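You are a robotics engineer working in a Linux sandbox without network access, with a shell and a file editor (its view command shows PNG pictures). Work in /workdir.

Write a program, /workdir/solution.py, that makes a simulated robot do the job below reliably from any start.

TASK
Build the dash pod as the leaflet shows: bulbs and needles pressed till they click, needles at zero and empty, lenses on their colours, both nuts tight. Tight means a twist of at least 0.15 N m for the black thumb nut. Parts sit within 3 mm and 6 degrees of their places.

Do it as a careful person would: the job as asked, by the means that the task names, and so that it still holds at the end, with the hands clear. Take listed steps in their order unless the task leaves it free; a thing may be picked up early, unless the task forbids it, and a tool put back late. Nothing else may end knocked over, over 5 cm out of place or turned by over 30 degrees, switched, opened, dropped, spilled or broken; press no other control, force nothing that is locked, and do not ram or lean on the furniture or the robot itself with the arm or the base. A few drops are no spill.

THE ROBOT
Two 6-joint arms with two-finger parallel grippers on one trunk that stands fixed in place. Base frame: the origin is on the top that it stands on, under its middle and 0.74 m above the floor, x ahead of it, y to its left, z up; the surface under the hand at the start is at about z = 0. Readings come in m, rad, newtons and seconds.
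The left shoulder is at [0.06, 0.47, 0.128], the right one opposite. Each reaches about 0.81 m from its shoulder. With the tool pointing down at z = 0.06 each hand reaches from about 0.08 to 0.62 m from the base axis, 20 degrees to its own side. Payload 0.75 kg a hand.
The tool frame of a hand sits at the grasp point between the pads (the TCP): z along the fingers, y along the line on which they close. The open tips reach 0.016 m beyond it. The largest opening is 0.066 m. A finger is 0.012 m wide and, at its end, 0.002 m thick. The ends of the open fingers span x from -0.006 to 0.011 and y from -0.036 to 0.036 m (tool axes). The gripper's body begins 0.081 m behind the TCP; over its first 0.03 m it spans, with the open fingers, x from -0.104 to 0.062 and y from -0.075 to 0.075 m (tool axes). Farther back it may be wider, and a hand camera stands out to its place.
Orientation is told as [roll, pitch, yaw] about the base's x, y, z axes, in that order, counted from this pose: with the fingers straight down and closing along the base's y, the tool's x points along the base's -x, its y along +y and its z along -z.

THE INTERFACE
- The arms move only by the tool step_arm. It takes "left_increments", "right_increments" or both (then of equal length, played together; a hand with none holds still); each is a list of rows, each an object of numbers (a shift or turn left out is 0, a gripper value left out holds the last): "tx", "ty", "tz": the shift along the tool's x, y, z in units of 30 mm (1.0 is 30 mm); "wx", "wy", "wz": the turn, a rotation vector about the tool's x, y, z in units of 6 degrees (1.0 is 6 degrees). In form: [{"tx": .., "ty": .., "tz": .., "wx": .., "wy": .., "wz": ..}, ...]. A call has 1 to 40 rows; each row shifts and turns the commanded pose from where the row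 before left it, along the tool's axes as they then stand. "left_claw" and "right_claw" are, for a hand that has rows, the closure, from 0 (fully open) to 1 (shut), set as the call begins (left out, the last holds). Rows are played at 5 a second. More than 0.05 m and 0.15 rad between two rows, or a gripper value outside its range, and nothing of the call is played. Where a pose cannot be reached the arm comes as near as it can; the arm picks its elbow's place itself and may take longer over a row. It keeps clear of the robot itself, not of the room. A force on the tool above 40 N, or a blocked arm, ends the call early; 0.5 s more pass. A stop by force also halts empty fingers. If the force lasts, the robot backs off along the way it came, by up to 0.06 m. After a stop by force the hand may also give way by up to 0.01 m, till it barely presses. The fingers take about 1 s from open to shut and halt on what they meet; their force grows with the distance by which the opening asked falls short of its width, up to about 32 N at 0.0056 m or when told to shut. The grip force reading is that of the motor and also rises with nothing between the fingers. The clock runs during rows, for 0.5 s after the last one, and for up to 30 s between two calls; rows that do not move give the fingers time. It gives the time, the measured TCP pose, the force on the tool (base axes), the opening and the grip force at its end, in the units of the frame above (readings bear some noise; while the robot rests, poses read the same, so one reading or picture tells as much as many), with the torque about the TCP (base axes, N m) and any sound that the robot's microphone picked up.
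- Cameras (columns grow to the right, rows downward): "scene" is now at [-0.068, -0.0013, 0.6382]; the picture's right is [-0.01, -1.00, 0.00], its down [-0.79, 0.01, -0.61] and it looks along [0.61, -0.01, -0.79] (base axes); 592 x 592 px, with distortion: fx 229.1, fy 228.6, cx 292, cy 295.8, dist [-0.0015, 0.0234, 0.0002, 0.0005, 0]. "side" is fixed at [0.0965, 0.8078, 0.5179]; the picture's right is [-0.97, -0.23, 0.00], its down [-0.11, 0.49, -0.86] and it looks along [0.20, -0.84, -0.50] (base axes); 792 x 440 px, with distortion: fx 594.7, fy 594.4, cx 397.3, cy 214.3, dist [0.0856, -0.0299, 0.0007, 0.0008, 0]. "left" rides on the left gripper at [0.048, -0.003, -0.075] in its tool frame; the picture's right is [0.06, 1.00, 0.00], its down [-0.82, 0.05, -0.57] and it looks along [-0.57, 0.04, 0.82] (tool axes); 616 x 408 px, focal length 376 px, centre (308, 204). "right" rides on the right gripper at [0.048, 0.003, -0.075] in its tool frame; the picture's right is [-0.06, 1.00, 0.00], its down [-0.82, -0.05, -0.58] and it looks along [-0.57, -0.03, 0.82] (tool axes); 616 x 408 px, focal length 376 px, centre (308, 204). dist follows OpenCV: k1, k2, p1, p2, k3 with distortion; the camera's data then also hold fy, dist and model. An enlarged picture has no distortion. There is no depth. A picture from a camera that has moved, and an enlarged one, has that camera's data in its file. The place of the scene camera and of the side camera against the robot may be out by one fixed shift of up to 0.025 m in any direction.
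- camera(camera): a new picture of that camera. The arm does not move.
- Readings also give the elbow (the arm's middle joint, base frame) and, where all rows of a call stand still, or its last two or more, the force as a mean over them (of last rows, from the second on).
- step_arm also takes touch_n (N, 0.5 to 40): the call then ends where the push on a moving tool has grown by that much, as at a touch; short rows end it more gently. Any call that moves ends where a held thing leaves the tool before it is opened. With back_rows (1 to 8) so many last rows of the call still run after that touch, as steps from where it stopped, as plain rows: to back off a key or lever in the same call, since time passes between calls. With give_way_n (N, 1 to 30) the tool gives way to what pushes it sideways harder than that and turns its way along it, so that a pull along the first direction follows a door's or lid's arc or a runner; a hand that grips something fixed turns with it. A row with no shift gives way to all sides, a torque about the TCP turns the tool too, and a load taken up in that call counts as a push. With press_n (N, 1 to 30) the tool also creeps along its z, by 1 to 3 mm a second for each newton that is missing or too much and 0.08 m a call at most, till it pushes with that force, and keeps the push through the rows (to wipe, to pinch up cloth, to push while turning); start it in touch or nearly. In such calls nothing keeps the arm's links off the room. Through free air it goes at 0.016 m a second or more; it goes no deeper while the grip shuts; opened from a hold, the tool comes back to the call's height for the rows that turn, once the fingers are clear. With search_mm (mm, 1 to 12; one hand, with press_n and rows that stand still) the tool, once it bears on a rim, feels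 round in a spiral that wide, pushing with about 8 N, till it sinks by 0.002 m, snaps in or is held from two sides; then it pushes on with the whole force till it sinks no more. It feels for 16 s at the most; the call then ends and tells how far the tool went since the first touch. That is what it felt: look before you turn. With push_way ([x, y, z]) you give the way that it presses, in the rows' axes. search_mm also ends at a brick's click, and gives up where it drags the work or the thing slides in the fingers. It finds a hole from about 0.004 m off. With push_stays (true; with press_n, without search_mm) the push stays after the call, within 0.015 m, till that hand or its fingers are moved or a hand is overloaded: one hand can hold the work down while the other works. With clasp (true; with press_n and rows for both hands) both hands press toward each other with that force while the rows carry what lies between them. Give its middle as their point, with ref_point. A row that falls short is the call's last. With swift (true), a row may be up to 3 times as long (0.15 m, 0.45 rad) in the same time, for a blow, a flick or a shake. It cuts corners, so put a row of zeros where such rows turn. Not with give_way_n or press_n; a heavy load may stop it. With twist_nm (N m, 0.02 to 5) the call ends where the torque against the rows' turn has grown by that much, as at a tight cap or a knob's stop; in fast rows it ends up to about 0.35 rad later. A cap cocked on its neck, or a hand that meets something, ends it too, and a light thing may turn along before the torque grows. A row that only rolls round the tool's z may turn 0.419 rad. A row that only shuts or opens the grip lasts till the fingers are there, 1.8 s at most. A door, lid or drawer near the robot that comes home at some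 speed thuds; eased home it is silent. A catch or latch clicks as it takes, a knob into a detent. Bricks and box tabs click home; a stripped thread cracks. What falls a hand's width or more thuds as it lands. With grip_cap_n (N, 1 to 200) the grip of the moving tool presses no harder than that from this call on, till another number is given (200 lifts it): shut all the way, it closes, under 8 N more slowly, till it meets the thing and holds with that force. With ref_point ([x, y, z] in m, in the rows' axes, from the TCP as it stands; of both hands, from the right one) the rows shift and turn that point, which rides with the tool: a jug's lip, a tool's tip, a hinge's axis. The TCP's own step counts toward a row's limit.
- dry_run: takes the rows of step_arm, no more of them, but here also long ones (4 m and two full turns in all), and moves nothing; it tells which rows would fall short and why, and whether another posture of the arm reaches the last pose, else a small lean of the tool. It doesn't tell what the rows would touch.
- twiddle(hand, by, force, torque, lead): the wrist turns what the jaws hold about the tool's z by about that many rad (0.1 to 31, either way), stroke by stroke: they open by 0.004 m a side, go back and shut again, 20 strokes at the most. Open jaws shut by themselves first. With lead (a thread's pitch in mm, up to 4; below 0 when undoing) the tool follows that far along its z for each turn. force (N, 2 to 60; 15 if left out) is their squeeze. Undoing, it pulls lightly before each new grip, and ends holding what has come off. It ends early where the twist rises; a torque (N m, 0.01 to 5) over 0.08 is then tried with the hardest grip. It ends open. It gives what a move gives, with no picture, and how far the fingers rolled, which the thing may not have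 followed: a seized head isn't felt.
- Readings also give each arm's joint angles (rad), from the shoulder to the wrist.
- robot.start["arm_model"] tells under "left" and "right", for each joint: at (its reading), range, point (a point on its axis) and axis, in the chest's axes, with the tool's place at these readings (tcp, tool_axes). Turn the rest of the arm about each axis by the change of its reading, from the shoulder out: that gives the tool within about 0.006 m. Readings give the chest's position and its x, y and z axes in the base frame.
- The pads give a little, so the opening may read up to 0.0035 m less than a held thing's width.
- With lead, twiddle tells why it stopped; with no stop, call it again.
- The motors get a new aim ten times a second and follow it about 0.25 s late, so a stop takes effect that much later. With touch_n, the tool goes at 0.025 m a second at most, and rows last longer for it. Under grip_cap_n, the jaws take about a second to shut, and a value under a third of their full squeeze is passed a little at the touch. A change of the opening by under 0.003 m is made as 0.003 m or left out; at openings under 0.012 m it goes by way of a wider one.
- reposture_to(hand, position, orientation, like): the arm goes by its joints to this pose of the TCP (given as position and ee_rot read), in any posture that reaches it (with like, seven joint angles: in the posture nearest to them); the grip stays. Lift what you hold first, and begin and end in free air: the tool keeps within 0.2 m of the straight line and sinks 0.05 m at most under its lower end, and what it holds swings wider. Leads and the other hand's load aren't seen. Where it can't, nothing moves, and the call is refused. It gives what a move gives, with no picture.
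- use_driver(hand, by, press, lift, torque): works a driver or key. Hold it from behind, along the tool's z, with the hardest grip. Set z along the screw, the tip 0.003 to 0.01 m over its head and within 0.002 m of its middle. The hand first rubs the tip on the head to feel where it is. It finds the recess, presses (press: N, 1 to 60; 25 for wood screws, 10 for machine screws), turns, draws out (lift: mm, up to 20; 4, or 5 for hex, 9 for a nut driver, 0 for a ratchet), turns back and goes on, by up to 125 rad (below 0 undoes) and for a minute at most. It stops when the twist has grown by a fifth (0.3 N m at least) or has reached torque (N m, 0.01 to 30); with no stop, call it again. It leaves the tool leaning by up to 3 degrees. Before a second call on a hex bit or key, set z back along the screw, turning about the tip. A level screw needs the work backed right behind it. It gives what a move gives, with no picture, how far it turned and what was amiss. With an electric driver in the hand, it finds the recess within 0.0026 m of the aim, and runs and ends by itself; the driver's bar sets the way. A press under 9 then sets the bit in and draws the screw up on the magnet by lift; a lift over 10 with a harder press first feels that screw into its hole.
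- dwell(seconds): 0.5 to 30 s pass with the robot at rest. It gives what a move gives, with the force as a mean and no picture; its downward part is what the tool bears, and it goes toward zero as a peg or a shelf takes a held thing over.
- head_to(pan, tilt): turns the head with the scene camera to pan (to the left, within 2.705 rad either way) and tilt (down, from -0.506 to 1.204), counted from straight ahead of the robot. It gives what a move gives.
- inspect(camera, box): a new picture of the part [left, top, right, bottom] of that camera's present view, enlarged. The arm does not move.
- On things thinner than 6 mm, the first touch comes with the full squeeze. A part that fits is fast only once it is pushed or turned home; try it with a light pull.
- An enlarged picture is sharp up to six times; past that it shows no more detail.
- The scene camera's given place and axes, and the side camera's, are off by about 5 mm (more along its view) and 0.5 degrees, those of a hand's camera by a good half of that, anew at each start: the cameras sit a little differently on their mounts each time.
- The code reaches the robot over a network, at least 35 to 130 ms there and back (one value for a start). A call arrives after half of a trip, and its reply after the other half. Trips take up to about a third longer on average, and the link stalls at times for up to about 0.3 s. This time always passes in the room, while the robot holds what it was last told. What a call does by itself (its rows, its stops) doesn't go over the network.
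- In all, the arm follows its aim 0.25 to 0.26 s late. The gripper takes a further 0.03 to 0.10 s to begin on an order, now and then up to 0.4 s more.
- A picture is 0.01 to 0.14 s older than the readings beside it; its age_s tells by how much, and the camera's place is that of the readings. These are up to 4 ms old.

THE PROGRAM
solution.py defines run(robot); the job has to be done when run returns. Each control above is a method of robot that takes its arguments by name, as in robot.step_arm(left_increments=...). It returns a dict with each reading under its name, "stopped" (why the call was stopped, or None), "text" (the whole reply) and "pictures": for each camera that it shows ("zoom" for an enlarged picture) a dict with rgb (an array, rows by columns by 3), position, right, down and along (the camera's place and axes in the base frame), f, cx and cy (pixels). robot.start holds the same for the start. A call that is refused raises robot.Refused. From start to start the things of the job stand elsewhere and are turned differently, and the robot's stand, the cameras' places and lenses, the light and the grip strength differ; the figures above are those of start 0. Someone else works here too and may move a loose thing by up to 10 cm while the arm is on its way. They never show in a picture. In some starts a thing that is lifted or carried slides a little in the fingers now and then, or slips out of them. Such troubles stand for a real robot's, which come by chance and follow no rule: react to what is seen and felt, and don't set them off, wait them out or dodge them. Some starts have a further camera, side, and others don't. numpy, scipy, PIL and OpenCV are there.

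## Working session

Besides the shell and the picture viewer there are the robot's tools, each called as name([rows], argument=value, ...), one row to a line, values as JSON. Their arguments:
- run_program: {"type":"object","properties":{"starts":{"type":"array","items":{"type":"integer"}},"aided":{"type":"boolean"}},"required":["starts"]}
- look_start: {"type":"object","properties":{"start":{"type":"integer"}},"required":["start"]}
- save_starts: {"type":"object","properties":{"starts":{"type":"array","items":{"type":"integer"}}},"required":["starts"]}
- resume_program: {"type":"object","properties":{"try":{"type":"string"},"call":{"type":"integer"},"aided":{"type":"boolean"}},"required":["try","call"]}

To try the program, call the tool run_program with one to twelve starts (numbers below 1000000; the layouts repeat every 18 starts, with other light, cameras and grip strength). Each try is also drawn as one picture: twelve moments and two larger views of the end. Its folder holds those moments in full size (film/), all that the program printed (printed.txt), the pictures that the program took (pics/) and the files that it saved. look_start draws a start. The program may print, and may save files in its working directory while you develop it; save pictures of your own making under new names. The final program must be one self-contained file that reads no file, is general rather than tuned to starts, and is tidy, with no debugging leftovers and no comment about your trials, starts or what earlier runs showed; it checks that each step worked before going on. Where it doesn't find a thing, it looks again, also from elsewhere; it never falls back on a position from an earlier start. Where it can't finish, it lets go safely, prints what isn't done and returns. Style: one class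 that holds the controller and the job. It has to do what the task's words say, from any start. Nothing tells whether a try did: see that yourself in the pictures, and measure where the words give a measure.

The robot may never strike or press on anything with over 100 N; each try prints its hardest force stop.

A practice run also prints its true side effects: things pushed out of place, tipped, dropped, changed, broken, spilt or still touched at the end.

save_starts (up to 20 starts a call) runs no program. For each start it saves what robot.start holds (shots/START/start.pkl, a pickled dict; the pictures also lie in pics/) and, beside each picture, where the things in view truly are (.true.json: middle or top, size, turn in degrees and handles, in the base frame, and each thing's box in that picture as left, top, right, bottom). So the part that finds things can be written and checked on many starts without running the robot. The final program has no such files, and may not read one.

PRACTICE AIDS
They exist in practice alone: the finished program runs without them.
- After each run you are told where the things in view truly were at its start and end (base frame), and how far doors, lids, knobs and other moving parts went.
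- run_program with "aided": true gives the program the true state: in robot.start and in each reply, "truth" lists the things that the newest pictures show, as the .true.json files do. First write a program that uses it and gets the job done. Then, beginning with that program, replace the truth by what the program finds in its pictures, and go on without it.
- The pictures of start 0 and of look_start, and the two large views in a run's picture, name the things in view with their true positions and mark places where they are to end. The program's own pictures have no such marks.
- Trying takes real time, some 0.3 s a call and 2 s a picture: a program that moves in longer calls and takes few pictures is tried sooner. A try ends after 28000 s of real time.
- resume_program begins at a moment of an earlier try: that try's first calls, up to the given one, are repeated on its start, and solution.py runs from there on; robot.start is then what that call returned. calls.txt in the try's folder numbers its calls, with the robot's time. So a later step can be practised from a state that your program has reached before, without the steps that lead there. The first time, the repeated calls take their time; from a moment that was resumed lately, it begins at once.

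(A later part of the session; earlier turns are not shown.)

```bash
cd /workdir && ls && wc -l src/*.py devx.py && cat src/38_find.py
```

```text
an.py
cal.py
devbase.py
devx.py
ed.py
ev.sh
exp.py
exp_full.py
exp_nut.py
fd.py
fingfit.py
fn.py
fn1.py
fn2.py
fn3.py
fn4.py
fn5.py
fn6.py
ft.py
ftfit.py
grid.py
ident.py
kin.py
kinerr.py
kinerr2.py
kinerr3.py
lay.py
lg.sh
m1.py
mk.sh
mont.py
pano
pf1.py
pf2.py
pfit.py
pics
plot.py
pn.py
podfit.py
podfit2.py
podfit3.py
runs
shots
solution.py
src
start0
t.py
t2.py
tmp
vt.py
vv.py
   117 src/10_geom.py
    62 src/11_arm.py
   122 src/20_bench.py
   142 src/30_view.py
    73 src/35_room.py
    86 src/36_grasp.py
   202 src/37_parts.py
   271 src/38_find.py
   403 src/50_ctrl.py
   105 src/60_plan.py
   285 src/70_hand.py
    84 src/75_nut.py
    84 src/80_job.py
    81 devx.py
  2117 total
# ---------------------------------------------------------------- finding the parts

# Each colour has a weight, and lies within some planes in the space of log(red / green),
# log(green / blue) and log(brightness), all counted from the colour of the pod's floor.
COLOURS = {'green': (1.0, [(-8, 0, 0, -1.6)]),
           'blue': (1.0, [(0, -10, 0, -2.2)]),
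           'red': (1.0, [(11, -10, 0, -2.4), (11, 0, 1.5, -3.0)]),
           'orange': (1.0, [(10, 2, 0, -1.2), (3, 16, 4, -6.4)]),
           'yellow': (1.5, [(-28, 18, 0.7, -1.5), (10, 0, 1, 2.5), (0, 0, 5, 4.5), (-10, 0, 0, 3.2)]),
           'white': (1.0, [(-10, -20, 4, 2.5), (0, 0, 9, 4.8), (10, 10, 0, 2.2), (15, 0, 0, 3.0)]),
           'pale': (0.5, [(-4, -10, 3, 2.0), (0, 0, 8, 6.0), (10, 10, 0, 2.2)]),
           'black': (1.0, [(-2, -8, -6, -4.3)]),
           'hole': (2.0, [(0, 0, -4, -3.0)]),
           'bore': (3.0, [(0, 0, -5, -0.9)]),
           'print': (4.0, [(25, -20, 0, -0.3), (0, 0, 8, 5.0)]),
           'metal': (0.4, [(0, -10, 0, 1.5)]),
           'brass': (0.3, [(-20, 22, -2, -3.5)]),
           'glass': (0.0, [(0, 0, 0, 0)])}
SHADES = list(COLOURS)
REACHES = (3.5, 2.2, 1.4, 0.9, 0.6, 0.5)


def floor_colour(view):
    points = np.c_[ring(*RINGS[1][:2], 12.0), np.full(25, POD_FLOOR)]
    return np.median(sample(view.image, project(view, points)), 0)


def rescale(view, scale, low, size):
    """A piece of a view, from a corner on, in another scale."""
    low, size = np.floor(low), np.array(size, int)
    span = np.rint(size / scale).astype(int)
    layers = [cv2.warpAffine(layer, np.c_[np.eye(2), -low], tuple(span.tolist()), flags=cv2.INTER_NEAREST, borderValue=1)
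              for layer in (view.image, view.covered)]
    image, covered = (cv2.resize(layer, tuple(size.tolist()), interpolation=cv2.INTER_AREA) for layer in layers)
    scale = size / span
    return Record(image=image, covered=covered, pose=view.pose, white=view.white, f=view.f * scale.mean(),
                  centre=(view.centre - low + 0.5) * scale - 0.5)


def close_up(view, kind, point, across, size):
    """A square piece of a view round a point, in a scale in which a part is so many pixels across."""
    scale = across / kind.size * np.linalg.norm(point - view.pose[:3, 3]) / view.f
    piece = rescale(view, scale, project(view, point) - size / scale / 2, (size, size))
    piece.signs = {shape.colour: sign_of(piece, shape.colour) for shape in kind.pieces + kind.spots}
    return piece


def sign_of(view, colour):
    """How much each pixel speaks for a colour, or against it."""
    logs = np.log((view.image + 5) / (np.float32(view.white) + 5))
    red, green, blue = np.moveaxis(logs, 2, 0)
    bright = np.maximum(np.maximum(red, green), blue)
    weight, planes = COLOURS[colour]
    inside = np.min([a * (red - green) + b * (green - blue) + c * bright + d for a, b, c, d in planes], 0)
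    return weight * np.clip(inside, -1, 1) * (view.covered == 0)


def stencil(view, kind, pose, heights=None):
    """For each pixel of a view, the place in SHADES of the colour that a part shows there; -1 beside it."""
    eye = carry(inverse(pose), view.pose[None, :3, 3])[0]
    shapes = sorted(kind.pieces, key=lambda piece: -np.linalg.norm(piece.corners.mean(0) - eye))
    shapes += [patch for patch in kind.spots if (eye[2] - patch.corners[0, 2]) * patch.up > 0]
    image = np.full(view.covered.shape, -1, np.int8)
    for shape in shapes:
        corners = carry(pose, shape.corners)
        corners = corners if heights is None else corners[unhidden(view, corners + (0, 0, 1.5), heights)]
        if len(corners) > 2:
            outline = cv2.convexHull(np.rint(16 * project(view, corners)).astype(np.int32))
            cv2.fillConvexPoly(image, outline, SHADES.index(shape.colour), shift=4)
    return image


def likeness(piece, kind, pose, heights=None):
    """How much a close-up speaks for a part at a pose, and how much it could."""
    image = np.where(piece.covered, -1, stencil(piece, kind, pose, heights))
    signs = [(sign[image == SHADES.index(colour)], COLOURS[colour][0]) for colour, sign in piece.signs.items()]
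    return sum(values.sum() for values, _ in signs), sum(len(values) * weight for values, weight in signs) + 1


def sight_line(view, pixel):
    return unit(view.pose[:3, :3] @ np.r_[(pixel - view.centre) / view.f, 1])


def unrest_of(kind, poses, heights):
    """How far a part at each of these poses is from lying at rest: in the air, sunk in or about to tip."""
    skin = carry(poses, kind.skin)
    gaps = skin[..., 2] - height_at(heights, skin)
    least = gaps.min(1, keepdims=True)
    spread = (skin - carry(poses, kind.mass[None]))[..., :2] @ ring(0, 0, 1, 8).T
    tipping = -np.where((gaps < least + 1.5)[..., None], spread, -kind.size).max(1).min(1)
    return np.abs(least[:, 0]) + 0.3 * np.clip(tipping, 0, 12)


def lay_down(view, kind, pose, heights):
    """Slides a part along the line of sight to where it comes to rest."""
    middle = carry(pose, kind.middle[None])[0]
    line = middle - view.pose[:3, 3]
    poses = shift(*np.outer(line / line[2], np.arange(4, 60 + kind.middle[2] * 2, 0.7) - middle[2])) @ pose
    return poses[unrest_of(kind, poses, heights).argmin()]


def grain(view):
    """The way of the edges in a view, as the cosine and the sine of twice their normal's angle."""
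    down, right = np.gradient(cv2.GaussianBlur(np.log(view.image + 10), (0, 0), 0.7), axis=(0, 1))
    layers = [(right ** 2 - down ** 2).sum(2), 2 * (right * down).sum(2)]
    strength = np.hypot(*layers) + 0.002
    return [cv2.GaussianBlur(layer / strength * (view.covered == 0), (0, 0), 0.6) for layer in layers]


def edge_stencils(view, kind, pose):
    """What the edges of a part would add to the grain of a view."""
    edges = shown_edges(view, kind, pose, None)
    pixels = project(view, edges[:, :3])
    x, y = unit(project(view, edges[:, :3] + 0.1 * edges[:, 3:6]) - pixels).T
    layers = np.zeros((2, *view.covered.shape), np.float32)
    layers[(slice(None), *np.rint(pixels).astype(int).T[::-1])] = y ** 2 - x ** 2, -2 * x * y
    return layers / (np.hypot(*layers).sum() + 1)


def rough_poses(view, kind, point):
    """For each way in which a part may lean, the poses near a point in which it fits a view best."""
    piece, found = close_up(view, kind, point, 32, 96), {}
    layers, blank = grain(piece), Record(**dict(vars(piece), covered=0 * piece.covered))
    area = 1.5 * (stencil(piece, kind, shift(*point - kind.middle)) >= 0).sum()
    for attitude in kind.rests:
        pose = shift(*point) @ attitude @ shift(*-kind.middle)
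        image = stencil(piece, kind, pose)[22:-22, 22:-22]
        pairs = [(sign, np.float32((image == SHADES.index(colour)) / area)) for colour, sign in piece.signs.items()]
        pairs += zip(layers, edge_stencils(blank, kind, pose)[:, 22:-22, 22:-22])
        score = sum(cv2.matchTemplate(layer, pattern, cv2.TM_CCORR) for layer, pattern in pairs)
        step = np.array(np.unravel_index(score.argmax(), score.shape))[::-1] - 22
        line = sight_line(piece, project(piece, point) + step) * np.linalg.norm(point - view.pose[:3, 3])
        found.setdefault(round(attitude[2, 2], 2), []).append((score.max(), shift(*view.pose[:3, 3] + line - point) @ pose))
    found = [sorted(entries, key=lambda entry: -entry[0])[:2] for entries in found.values()]
    limit = max(0.3, 0.6 * max(entries[0][0] for entries in found))
    return [pose for entries in found for score, pose in entries if score > limit]


def flipped(kind, pose):
    """A part's pose with its ends exchanged."""
    return pose @ shift(*kind.middle) @ spin('x', np.pi) @ shift(*-kind.middle)


def turn_to_fit(views, kind, pose):
    """Turns a gauge or a needle about its own axis till its colours are where some views show them."""
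    pieces = [close_up(view, kind, pose[:3, 3], 100, 200) for view in views]
    poses = pose @ spin('z', FINE_TURNS[np.abs(wrap(FINE_TURNS)).argsort()])
    return max(poses, key=lambda turned_pose: sum(likeness(piece, kind, turned_pose)[0] for piece in pieces))


def colour_fits(views, kind, fits, heights):
    """Adds to each fit of a part how well the colours of some views agree with it."""
    for fit in fits:
        middle = carry(fit.pose, kind.middle[None])[0]
        fit.gain, most = np.sum([likeness(close_up(view, kind, middle, 70, 110), kind, fit.pose, heights) for view in views], 0)
        fit.colour = fit.gain / most
        fit.good = fit.share > 0.35 and fit.share + fit.colour > 0.85
        fit.edges = (fit.share - 0.4) * fit.seen / max(other.seen for other in fits)
    return fits


def fit_near(views, kind, guess, heights, spread, doubt):
    """The fit of a part at a guess; or else beside it, if the guess meets less than the share `doubt` of what that does."""
    def best_of(fits):
        return max(colour_fits(views, kind, fits, heights), key=lambda fit: fit.edges + 0.2 * fit.colour - 0.03 * fit.surprise)

    def fit_from(pose):
        fits = [fit_part(views, kind, pose, heights, spread / 30 + np.diag([0.12] * 3 + [0.006] * 3) ** 2, REACHES[2:])]
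        if kind.turns:
            loose = spread / 30 + spread_along(pose, (0.15, 0.15, 0.15), (0.006, 0.006, 0.05))
            fits += [fit_part(views, kind, start, heights, loose, REACHES[2:]) for start in (pose, turn_to_fit(views, kind, fits[0].pose))]
        return best_of(fits)

    steps = np.random.default_rng(0).multivariate_normal(np.zeros(6), 2 * spread, 12)
    moved = best_of([fit_part(views, kind, guess, heights, spread, REACHES, step) for step in [np.zeros(6), *steps]])
    calm, moved = fit_from(guess), fit_from(moved.pose)
    return calm if calm.share >= doubt * moved.share else moved


def seek_at(views, kind, point, heights):
    """The best fit of a part that lies near a point in any attitude, if there is any."""
    lowered, guesses = cv2.erode(heights, np.ones((3, 3), np.uint8)), []
    reaches = np.maximum(kind.size * np.array([0.07, 0.045, 0.03, 0.015]), (2.0, 1.5, 1.0, 0.8))
    spread = spread_along(np.eye(4), kind.size * np.array([0.08, 0.08, 0.02]), (0.05, 0.05, 0.15))
    for view in views:
        poses = rough_poses(view, kind, point)
        poses += [flipped(kind, pose) for pose in poses if kind.even and abs(pose[2, 2]) < 0.1]
        poses = [lay_down(view, kind, pose, lowered) for pose in poses]
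        if 'print' in [patch.colour for patch in kind.spots]:
            poses = [turn_to_fit(views, kind, fit_part(views, kind, pose, heights, spread, reaches).pose) for pose in poses]
        guesses += poses
    guesses += [shift(x, y, RACK_FLOOR) for x, y in RACK_HOLES if kind.name == 'bulb' and np.hypot(x - point[0], y - point[1]) < 20]
    for _ in range(2):
        fits = colour_fits(views, kind, [fit_part(views, kind, guess, heights, spread, reaches) for guess in guesses], heights)
        gain = max([100] + [fit.gain for fit in fits])
        fits.sort(key=lambda fit: 0.06 * unrest_of(kind, fit.pose[None], lowered)[0] - 1.6 * fit.edges - fit.gain / gain)
        guesses = [lay_down(views[0], kind, fit.pose, lowered) for fit in fits[:3]]
    return fits[0] if fits else None


def hide_part(view, kind, pose):
    for piece in kind.pieces:
        cover_up(view, carry(pose, piece.corners), 1.2 * view.f / np.linalg.norm(pose[:3, 3] - view.pose[:3, 3]))


def in_work_area(view):
    """Which pixels of a view look at the part of the table that the hands can get at."""
    rows, columns = np.indices(view.covered.shape)
    lines = np.dstack([(np.dstack([columns, rows]) - view.centre) / view.f, np.ones(rows.shape)]) @ view.pose[:3, :3].T
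    places = view.pose[:2, 3] + lines[..., :2] * (view.pose[2, 3] - 15) / np.maximum(-lines[..., 2:], 0.01)
    return np.all((places > WORK_AREA.min(0)) & (places < WORK_AREA.max(0)), -1)


def seek(view, kind, heights, count):
    """Looks through a view for up to so many parts of a kind; gives their fits, the best first."""
    scale = 8 / min(kind.size, 60) * view.pose[2, 3] / view.f
    small = rescale(view, scale, (0, 0), np.array(view.covered.shape[::-1]) * scale)
    hints = np.max([sign_of(small, colour) for colour in kind.colours], 0).clip(0) * in_work_area(small)
    width = 0.25 * kind.size * small.f / view.pose[2, 3]
    hints, fits = cv2.GaussianBlur(hints, (0, 0), width) - cv2.GaussianBlur(hints, (0, 0), 2.5 * width), []
    view = Record(**dict(vars(view), covered=view.covered.copy()))
    for _ in range(2 * count + 3):
        pixel = np.array(np.unravel_index(hints.argmax(), hints.shape))[::-1]
        if hints.max() < 0.04 or sum(fit.share + fit.colour > 1.2 for fit in fits) >= count:
            break
        cv2.circle(hints, pixel.tolist(), int(2.2 * width), 0, -1)
        line = sight_line(small, pixel)
        point = view.pose[:3, 3] + line * (20 - view.pose[2, 3]) / min(line[2], -0.1)
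        fit = seek_at([view], kind, point, heights)
        if fit and fit.good:
            fits.append(fit)
            hide_part(view, kind, fit.pose)
    return sorted(fits, key=lambda fit: -fit.share - fit.colour)[:count]


def leaflet_points(across, up):
    across, up = np.broadcast_arrays(across, up)
    return np.c_[up / LEAFLET_SLOPE, across, up]


def find_leaflet(view):
    """The pose of the middle of the leaflet's foot, found by the sheet being lighter than the table."""
    def border(inset):
        sides = [leaflet_points(way * (LEAFLET_HALF - inset), np.arange(8, 50, 4)) for way in (1, -1)]
        return np.vstack([leaflet_points(np.linspace(-200, 200, 21), 1.5 * inset)] + sides)

    grey = cv2.GaussianBlur(view.image.mean(2), (0, 0), 3)
    x, y, turn = (axis.ravel() for axis in np.meshgrid(np.arange(140, 230, 3), np.arange(-150, 151, 3), np.arange(-0.1, 0.11, 0.025)))
    poses = (shift(x, y) @ spin('z', turn)).astype(np.float32)
    inner, outer = (sample(grey, project(view, carry(poses, border(inset)))).sum(1) for inset in (4, -4))
    return poses[(inner - outer).argmax()].astype(float)


def hide_pod(view, kind, open_pod):
    """Leaves the pod and its label out of a view, or only what has the colour of a kind of part in it."""
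    solids = [prism(box(-59, 78, -113, 113), BOARD_TOP, WALL_TOP)] * (not open_pod)
    solids += [prism(box(-132, -112, -61, 61), BOARD_TOP, BOARD_TOP + 0.5)] * (not open_pod or 'white' in kind.colours)
    solids += [turned([(4.5, WALL_TOP), (4.5, STUD_TOP)], x, y) for x, y in STUDS]
    solids += [turned([(12.8, POD_FLOOR)], *place) for place, colour in zip(SOCKETS, LENS_COLOURS) if colour in kind.colours]
    solids += [turned([(8, POD_FLOOR), (8, SOCKET_TOP)], *place) for place in SOCKETS if 'black' in kind.colours]
    for corners in solids:
        cover_up(view, corners, 1)


def hide_fixtures(view, base, leaflet):
    """Leaves out of a view what looks like a part but is none."""
    sheet = np.vstack([leaflet_points(np.array([-1, 1]) * (LEAFLET_HALF + 5), up) for up in (-6, 300)])
    for corners in [carry(leaflet, sheet)] + fixtures(base):
        cover_up(view, corners, view.f / 300)
```

```bash
cd /workdir && cat src/37_parts.py src/30_view.py
```

```text
# ---------------------------------------------------------------- the parts

def turned(profile, x=0.0, y=0.0):
    """Corners of a round solid with this profile of radii and heights."""
    return np.vstack([np.c_[ring(x, y, radius, 40)[:-1], np.full(40, z)] for radius, z in profile])


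def outside(planes, points):
    """About how far points lie outside a convex solid."""
    return (points @ planes[:, :3].T + planes[:, 3]).max(-1)


def pierced(planes, points, rays):
    """How far along their rays points enter a convex solid, and how far along they leave it."""
    rate = rays @ planes[:, :3].T
    far = -(points @ planes[:, :3].T + planes[:, 3]) / np.where(np.abs(rate) < 1e-9, 1e-9, rate)
    return np.where(rate <= -1e-9, far, -np.inf).max(-1), np.where(rate > -1e-9, far, np.inf).min(-1)


def solid(corners, colour, spacing):
    """A convex piece: its planes, its edges with the normals on either side, and dots on its faces."""
    hull, edges = ConvexHull(corners), []
    normals = hull.equations[:, :3]
    for i, (triangle, neighbours) in enumerate(zip(hull.simplices, hull.neighbors)):
        for k, j in enumerate(neighbours):
            if i < j and normals[i] @ normals[j] < 0.9999:
                rows = edge_points(corners[np.delete(triangle, k)], None, 0, spacing)
                edges.append(np.c_[rows, np.tile(np.r_[normals[i], normals[j], normals[i] @ normals[j] < 0.8], (len(rows), 1))])
    triangles = corners[hull.simplices]
    areas = np.cumsum(np.linalg.norm(np.cross(*np.moveaxis(triangles[:, 1:] - triangles[:, :1], 1, 0)), axis=1) / 2)
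    faces = np.searchsorted(areas, np.arange(0, areas[-1], 2 * spacing ** 2))
    shares = np.random.default_rng(0).dirichlet(np.ones(3), len(faces))
    return Record(corners=corners, planes=np.unique(hull.equations.round(6), axis=0), edges=np.vstack(edges), volume=hull.volume,
                  dots=np.c_[(triangles[faces] * shares[..., None]).sum(1), normals[faces]], colour=colour)


def printed(edges, up=1):
    """Edges that lie on a part's top face, or on its bottom face."""
    return np.c_[edges[:, :6], up * edges[:, 6], np.tile((0, 0, up, 0, 0, up, 1), (len(edges), 1))]


def spot(outline, z, colour):
    """A patch of colour on a part's top face, or at a height of zero on its bottom face."""
    return Record(corners=np.c_[outline, np.full(len(outline), z)], colour=colour, up=1 if z else -1)


def attitudes(leans, count, rolls=(0,)):
    """Ways for a part to lie: with its axis at these angles to the vertical, toward so many sides."""
    return [spin('z', heading) @ spin('y', np.radians(lean)) @ spin('z', np.radians(roll))
            for lean in leans for roll in rolls for heading in np.arange(count) * 2 * np.pi / count]


def make_kind(name, shapes, marks, spacing, **facts):
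    """A kind of part, with its origin in the middle of its underside.

    width, band and pivot: how wide it is where it is pinched, between which heights, and round which axis.
    mouth and clear: how far above its seat it has to find its way in, and is clear of what it goes over.
    """
    pieces = [solid(corners, colour, spacing) for corners, colour in shapes]
    corners = np.vstack([piece.corners for piece in pieces])
    kind = Record(name=name, spacing=spacing, pieces=pieces, edges=np.vstack([piece.edges for piece in pieces] + marks),
                  skin=np.vstack([corners[::3]] + [piece.dots[::6, :3] for piece in pieces]),
                  mass=np.average([piece.corners.mean(0) for piece in pieces], 0, [piece.volume for piece in pieces]),
                  middle=(corners.min(0) + corners.max(0)) / 2, size=np.ptp(corners, axis=0).max(), length=corners[:, 2].max(),
                  **{'pivot': (0.0, 0.0), 'round': False, 'turns': False, 'clicks': False, 'clear': facts['mouth'],
                     'sway': 0.1, 'spots': [], 'even': False, **facts})
    kind.grasps, kind.grasp_costs = grasp_table(kind)
    return kind


def bulb_kind():
    shapes = [(turned([(3, 0), (4, 1), (4, 7)]), 'metal'), (turned([(5.85, 7), (5.85, 16)]), 'white'),
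              (turned([(5.75, 16), (5.75, 19), (5.07, 21.8), (3.5, 23.5), (0.3, 24.4)]), 'yellow')]
    return make_kind('bulb', shapes, [], 1.2, width=11.7, band=(7, 18), mouth=7.0, round=True, clicks=True,
                     colours=('yellow', 'white'), rests=attitudes((0, 180), 1) + attitudes((55, 90, 125), 16))


def lens_kind(colour):
    shapes = [(turned([(10.5, 0), (10.5, 28), (9, 30.5)]), colour)]
    marks = [printed(circle_points(0, 0, 0, 8.3, -1, 30), -1)]
    return make_kind(colour + ' lens', shapes, marks, 1.8, width=21.0, band=(2, 28), mouth=8.0, clear=26.0, round=True,
                     spots=[spot(ring(0, 0, 7.5), 0, 'hole')], colours=(colour,), even=True,
                     rests=attitudes((0, 180), 1) + attitudes((65, 90, 115), 16))


def gauge_kind(name, radius, colour, ticks, word):
    shapes = [(turned([(radius - 0.15, 0), (radius - 0.15, 23.2)]), colour),
              (turned([(radius - 2.1, 23.2), (radius - 2.1, 23.7)]), 'white'),
              (turned([(2, 23.7), (2, 29), (1.5, 29.5)]), 'brass'),
              (prism(box(radius - 1, radius + 6, -3.8, 3.8), 0, 8.1), 'black')]
    marks = [printed(circle_points(0, 0, 23.7, radius - 2.1, 1, 60))]
    for tick in np.radians(ticks):
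        line = carry(spin('z', tick), np.c_[box(radius - 5.2, radius - 2.6, -0.4, 0.4), np.full(5, 23.7)])
        marks += [printed(edge_points(line[i:i + 2], None, -1, 0.8)) for i in (0, 2)]
    return make_kind(name, shapes, marks, radius / 10, width=2.0 * radius, band=(1, 23), mouth=7.0, clear=12.0, turns=True,
                     spots=[spot(word, 23.7, 'print')], colours=('white',),
                     rests=attitudes((0, 180), 1) + attitudes((22, 90), 12))


def needle_kind(name, length, colour):
    blade = np.array([(5, -2.06), (length, -0.75), (length, 0.75), (5, 2.06)])
    shapes = [(turned([(6.5, 0), (6.5, 9), (5.5, 10)]), colour), (prism(blade, 2, 4.6), colour)]
    marks = [printed(circle_points(0, 0, 0, 2.3, -1, 14), -1)]
    return make_kind(name, shapes, marks, 1.0, width=13.0, band=(0, 9), mouth=6.0, clicks=True, turns=True,
                     spots=[spot(ring(0, 0, 2.0), 0, 'bore')], colours=(colour,),
                     rests=attitudes((0, 180), 60) + attitudes((90,), 16, (75, -75)))


def nut_kind():
    shapes = [(turned([(9.4, 0), (9.4, 3)]), 'black'), (turned([(11.4, 3), (11.9, 3.6), (11.9, 13.2), (11.2, 14)]), 'black')]
    marks = [printed(circle_points(0, 0, 0, 4.35, 0, 24), -1), printed(circle_points(0, 0, 13.9, 4.35, 0, 24))]
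    return make_kind('nut', shapes, marks, 1.5, width=24.0, band=(3.5, 13), mouth=2.0, round=True, sway=0.03,
                     colours=('black',), even=True, rests=attitudes((0, 180), 1) + attitudes((35, 90, 145), 12))


def cover_kind():
    shapes = [(prism(pod_outline(0.3), 0, 27.2), 'black'), (prism(box(60.3, 65.7, -54.7, 54.7), 27.2, 43.7), 'black')]
    shapes += [(turned([(9.2, 0), (9.2, 27.3)], x, y), 'black') for x, y in STUDS]
    marks = [printed(circle_points(x, y, 27.3, 4.7, 0, 16)) for x, y in STUDS]
    marks += [printed(edge_points(pod_outline(3.0), 27.2, 1, 4.0))]
    return make_kind('cover', shapes, marks, 4.0, width=6.0, band=(30, 43), mouth=36.0, pivot=(63.0, 0.0), sway=0.003,
                     spots=[spot(pod_outline(4.0), 27.2, 'glass')], colours=('black',), rests=attitudes((0,), 60))


def parts_list():
    """The parts in the order of the leaflet, each with the pose in which it has to end."""
    bulb, nut = bulb_kind(), nut_kind()
    seats = [(bulb, shift(*SOCKETS[i], SOCKET_TOP - 7)) for i in (3, 4, 2, 1, 0)]
    seats += [(lens_kind(colour), shift(*place, POD_FLOOR)) for colour, place in zip(LENS_COLOURS, SOCKETS)][::-1]
    fuel, speed = (shift(x, y, POD_FLOOR) @ spin('z', notch) for x, y, _, notch in RINGS)
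    seats += [(gauge_kind('fuel gauge', 20, 'pale', (20, 160), box(-5.5, 5.5, -12, -8.3)), fuel),
              (gauge_kind('speedometer', 30, 'brass', range(-225, 46, 45), box(-8.5, 8.5, 12.7, 18.6)), speed),
              (needle_kind('short needle', 16, 'orange'), fuel @ shift(z=24.0) @ spin('z', np.radians(160))),
              (needle_kind('long needle', 26, 'red'), speed @ shift(z=24.0) @ spin('z', np.radians(45))),
              (cover_kind(), shift(z=WALL_TOP))]
    seats += [(nut, shift(x, y, EAR_TOP)) for x, y in STUDS]
    return [Record(kind=kind, seat=seat, pose=None, grip=None, width=kind.width, done=False, clicked=False) for kind, seat in seats]


def paint_part(heights, kind, pose):
    """Raises a height map to the top of a part."""
    for piece in kind.pieces:
        corners = carry(pose, piece.corners)
        low = np.clip(np.floor(corners[:, :2].min(0) - MAP_CORNER).astype(int), 0, MAP_SHAPE)
        high = np.clip(np.ceil(corners[:, :2].max(0) - MAP_CORNER).astype(int) + 1, 0, MAP_SHAPE)
        cells = np.mgrid[low[0]:high[0], low[1]:high[1]].reshape(2, -1)
        floor = carry(inverse(pose), np.c_[cells.T + MAP_CORNER, np.zeros(cells.shape[1])])
        enter, leave = pierced(piece.planes - (0, 0, 0, 0.2), floor, pose[None, 2, :3])
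        heights[tuple(cells)] = np.maximum(heights[tuple(cells)], np.where(enter < leave, leave, 0))


def shown_edges(view, kind, pose, heights):
    """The edges of a part that a view shows, in the bench frame."""
    edges = kind.edges
    rays = unit(carry(inverse(pose), view.pose[None, :3, 3]) - edges[:, :3])
    first, second = (rays * edges[:, 7:10]).sum(1) > 0, (rays * edges[:, 10:13]).sum(1) > 0
    shown = np.flatnonzero((first != second) | (first & (edges[:, 13] > 0)))
    for piece in kind.pieces:
        enter, leave = pierced(piece.planes + (0, 0, 0, 0.12), edges[shown, :3], rays[shown])
        shown = shown[np.maximum(enter, 0) >= leave]
    edges = np.c_[carry(pose, edges[shown, :3]), edges[shown, 3:6] @ pose[:3, :3].T, edges[shown, 6]]
    edges = edges[in_picture(view, edges[:, :3])]
    return edges if heights is None else edges[unhidden(view, edges[:, :3] + (0, 0, 1.0), heights)]


def fit_part(views, kind, pose, heights, spread, reaches, step=np.zeros(6)):
    """Moves a part, from a step beside a pose on, till its edges lie on those of some views.

    Gives the pose, the length of edge in sight and the share of it that was met: in all, and in the last view.
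    """
    to_middle = shift(*kind.middle)
    guess = pose @ to_middle
    middle, prior = nudge(guess, step), np.linalg.inv(spread)
    for reach in reaches:
        sets, met, seen = [], np.zeros(len(views)), np.full(len(views), 1e-6)
        for i, view in enumerate(views):
            edges = shown_edges(view, kind, middle @ inverse(to_middle), heights)
            pixels = max(1.5, reach * view.f / np.linalg.norm(middle[:3, 3] - view.pose[:3, 3]))
            if len(edges) >= 12:
                runs = np.linalg.norm(np.cross(edges[:, 3:6], unit(edges[:, :3] - view.pose[:3, 3])), axis=1)
                sets.append((i, carry(inverse(middle), edges[:, :3]), runs, pixels, *find_edges(view, edges, pixels)))
        for _ in range(3):
            information, pull = prior, prior @ gap(middle, guess)
            for i, local, runs, pixels, found, normal, clear in sets:
                points = carry(middle, local)
                miss = ((found - project(views[i], points)) * normal).sum(1)
                weight = 0.6 * runs / kind.spacing * clear / (1 + (miss / (0.3 * pixels)) ** 2) ** 2
                terms = pixel_terms(views[i], points, normal, middle[:3, 3])
                information, pull = information + terms.T @ (terms * weight[:, None]), pull + terms.T @ (weight * miss)
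                met[i], seen[i] = (runs * clear * (np.abs(miss) < 0.5 * pixels)).sum(), runs.sum()
            middle = nudge(middle, np.linalg.solve(information, pull))
    miss = gap(guess, middle)
    return Record(pose=middle @ inverse(to_middle), seen=seen.sum(), share=met.sum() / seen.sum(), last=met[-1] / seen[-1],
                  surprise=np.sqrt(miss @ prior @ miss))


def spread_along(axes, shifts, turns):
    """The covariance of a pose that is uncertain by so much along and about the axes of another."""
    both = np.kron(np.eye(2), axes[:3, :3])
    return both @ np.diag(np.r_[shifts, turns] ** 2) @ both.T


# ---------------------------------------------------------------- pictures

# Corners of a finger in the tool frame, y counted from its pad outward.
FINGER = np.array([(8.4, -0.1, 15.9), (-1.7, -0.1, 15.9), (8.4, 1.55, 15.9), (-1.7, 1.55, 15.9),
                   (16.2, 4.0, -25), (-16.1, 4.0, -25), (16.2, 20.5, -25), (-16.1, 20.5, -25),
                   (28.0, 6.0, -45), (-25.0, 6.0, -45), (28.0, 26.0, -45), (-25.0, 26.0, -45),
                   (28.0, 6.0, -62), (-28.0, 6.0, -62), (28.0, 26.0, -62), (-28.0, 26.0, -62)])


def on_fingers(points, width):
    """Points given from a pad outward, on each of the two fingers."""
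    return [(points + (0, width / 2, 0)) * (1, way, 1) for way in (1, -1)]


def finger_edges(width):
    """The edges by which the dark fingers stand out in the picture of their own hand's camera."""
    near, far, outer = FINGER[:3]
    lines = np.array([(outer + 0.55 * (FINGER[6] - outer), outer + 0.03 * (FINGER[6] - outer)),
                      (near + 0.1 * (far - near), near + 0.9 * (far - near)),
                      (far + 0.03 * (FINGER[5] - far), far + 0.7 * (FINGER[5] - far))])
    return np.vstack([edge_points(line, None, contrast, 0.7)
                      for finger, contrast in zip(on_fingers(lines, width), (-1, 1)) for line in finger])


def given_pose(picture):
    axes = np.array([picture['right'], picture['down'], picture['along']]).T
    return frame(Rotation.from_matrix(axes).as_matrix(), np.array(picture['position']) * 1000)


def make_view(picture, pose, white=None):
    image = cv2.GaussianBlur(np.asarray(picture['rgb'], np.float32), (0, 0), 0.7)
    return Record(image=image, pose=pose, f=picture['f'], centre=np.array([picture['cx'], picture['cy']]) - 0.5,
                  covered=np.zeros(image.shape[:2], np.uint8), white=white)


def project(view, points):
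    local = (points - view.pose[:3, 3]) @ view.pose[:3, :3]
    return view.centre + view.f * local[..., :2] / np.maximum(local[..., 2:], 1.0)


def cover_up(view, points, margin):
    """Marks the part of a view that is hidden by the solid with these corners."""
    hull = cv2.convexHull(np.clip(project(view, points), -9000, 9000).astype(np.int32))
    cv2.fillConvexPoly(view.covered, hull, 1)
    cv2.polylines(view.covered, [hull], True, 1, max(1, int(2 * margin)))


def sample(image, pixels):
    flat = pixels.reshape(-1, 2).astype(np.float32)
    padded = np.vstack([flat, np.zeros((-len(flat) % 256, 2), np.float32)]).reshape(-1, 256, 2)
    values = cv2.remap(image, padded, None, cv2.INTER_LINEAR, borderMode=cv2.BORDER_REPLICATE)
    return values.reshape(-1, *image.shape[2:])[:len(flat)].reshape(pixels.shape[:-1] + image.shape[2:])


def in_picture(view, points):
    pixels, size = project(view, points), np.array(view.covered.shape[::-1])
    cell = np.clip(pixels, 0, size - 1).astype(np.int32)
    return np.all((pixels > 4) & (pixels < size - 5), -1) & (view.covered[cell[..., 1], cell[..., 0]] == 0)


def unhidden(view, points, heights):
    """Whether nothing on the height map stands between points and the camera."""
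    rise = np.r_[np.arange(1.5, 20, 0.8), np.arange(20, 76, 2.0)]
    ray = view.pose[:3, 3] - points
    share = np.minimum(rise / np.maximum(ray[:, 2:], 1.0), 1.0)
    track = points[:, None] + ray[:, None] * share[..., None]
    return np.all(height_at(heights, track) < track[..., 2], 1)


def find_edges(view, edges, reach):
    """For points of a model: the nearby edge in the picture, its normal, and how clear it is."""
    pixels = project(view, edges[:, :3])
    along = unit(project(view, edges[:, :3] + 0.1 * edges[:, 3:6]) - pixels)
    normal = np.c_[along[:, 1], -along[:, 0]]
    steps = np.arange(-reach - 1.5, reach + 1.6, 0.5)
    track = pixels[:, None] + normal[:, None] * steps[:, None]
    profile = sum(sample(view.image, track + k * along[:, None]) for k in (-1, 0, 1)) / 3
    slope = profile[:, 2:] - profile[:, :-2]
    strength = np.sqrt((slope ** 2).mean(2)) * (edges[:, 6:] * slope.sum(2) >= 0)
    before, here, after, steps = strength[:, :-2], strength[:, 1:-1], strength[:, 2:], steps[2:-2]
    score = ((here >= before) & (here > after)) * np.minimum(here, 12 + reach ** 2 / 8) * np.exp(-0.5 * (steps / (0.8 * reach)) ** 2)
    best = np.arange(len(edges)), score.argmax(1)
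    peak = np.clip(0.5 * (before[best] - after[best]) / (before[best] - 2 * here[best] + after[best] - 1e-6), -1, 1)
    found = pixels + normal * (steps[best[1]] + 0.5 * peak)[:, None]
    return found, normal, np.clip((here[best] - 2.5) / 8, 0, 1) * (score[best] > 0)


def pixel_terms(view, points, normal, pivot):
    """How far points go along their normals in the picture when they are nudged about a pivot."""
    local = (points - view.pose[:3, 3]) @ view.pose[:3, :3]
    slope = np.c_[normal, -(normal * local[:, :2]).sum(1) / local[:, 2]] * view.f / local[:, 2:] @ view.pose[:3, :3].T
    return np.c_[slope, np.cross(points - pivot, slope)]


def fit_camera(view, edges, heights, spread, reaches):
    """Moves a view's camera till known edges lie on the picture's.

    Returns the share of the edges that were met and the information that they give on its pose.
    """
    guess, prior = view.pose, np.linalg.inv(spread)
    for reach in reaches:
        shown = edges[in_picture(view, edges[:, :3])]
        shown = shown if heights is None else shown[unhidden(view, shown[:, :3], heights)]
        if len(shown) < 20:
            view.pose = guess
            return 0.0, None
        found, normal, clear = find_edges(view, shown, reach)
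        for _ in range(3):
            miss = ((found - project(view, shown[:, :3])) * normal).sum(1)
            weight = clear / (1 + (miss / (0.25 * reach)) ** 2) ** 2
            terms = -pixel_terms(view, shown[:, :3], normal, view.pose[:3, 3])
            information = terms.T @ (terms * weight[:, None])
            pull = terms.T @ (weight * miss) + prior @ gap(view.pose, guess)
            view.pose = nudge(view.pose, np.linalg.solve(information + prior, pull))
    return float((clear * (np.abs(miss) < 0.4 * reach)).mean()), information


def search_bench(view, reach, turn):
    """The shift and turn of the bench, from where a view expects it, that fits the picture best."""
    cell, span = 2.0, int(reach / 2.0)
    edges = BENCH_EDGES[(BENCH_EDGES[:, 6] != 0) & (np.abs(BENCH_EDGES[:, 1]) < 140)]
    x, y = np.meshgrid(*[np.arange(-span - 110, span + 111) * cell] * 2, indexing='ij')
    plane = np.stack([x, y, np.full(x.shape, WALL_TOP)], -1)
    blurred = cv2.GaussianBlur(view.image.mean(2), (0, 0), 0.4 * cell * view.f / np.linalg.norm(view.pose[:3, 3]))
    slopes = np.array(np.gradient(sample(blurred, project(view, plane))))
    slopes = (slopes / (np.linalg.norm(slopes, axis=0) + 5) * in_picture(view, plane)).astype(np.float32)
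    windows = np.lib.stride_tricks.sliding_window_view(slopes, (2 * span + 1,) * 2, axis=(1, 2))
    eye, best = view.pose[:3, 3], (-np.inf, None)
    for angle in np.arange(-turn, turn + 1e-6, 0.025):
        for scale in (0.94, 0.97, 1.0, 1.03, 1.06):
            points = carry(spin('z', angle), edges[:, :3])
            points = eye + (points - eye) * (eye[2] - WALL_TOP) / (eye[2] - points[:, 2:])
            cells = np.clip(np.rint(points[:, :2] * scale / cell).astype(int) + 110, 0, 220)
            normals = (carry(spin('z', angle + np.pi / 2), unit(edges[:, 3:6])) * edges[:, 6:]).astype(np.float32)
            score = sum(normal[0] * windows[0, i, j] + normal[1] * windows[1, i, j]
                        for normal, (i, j) in zip(normals, cells))
            if score.max() > best[0]:
                place = np.r_[(np.array(np.unravel_index(score.argmax(), score.shape)) - span) * cell, WALL_TOP]
                best = score.max(), shift(*eye + (place - eye) / scale) @ shift(z=-WALL_TOP) @ spin('z', angle)
    return best[1]
```

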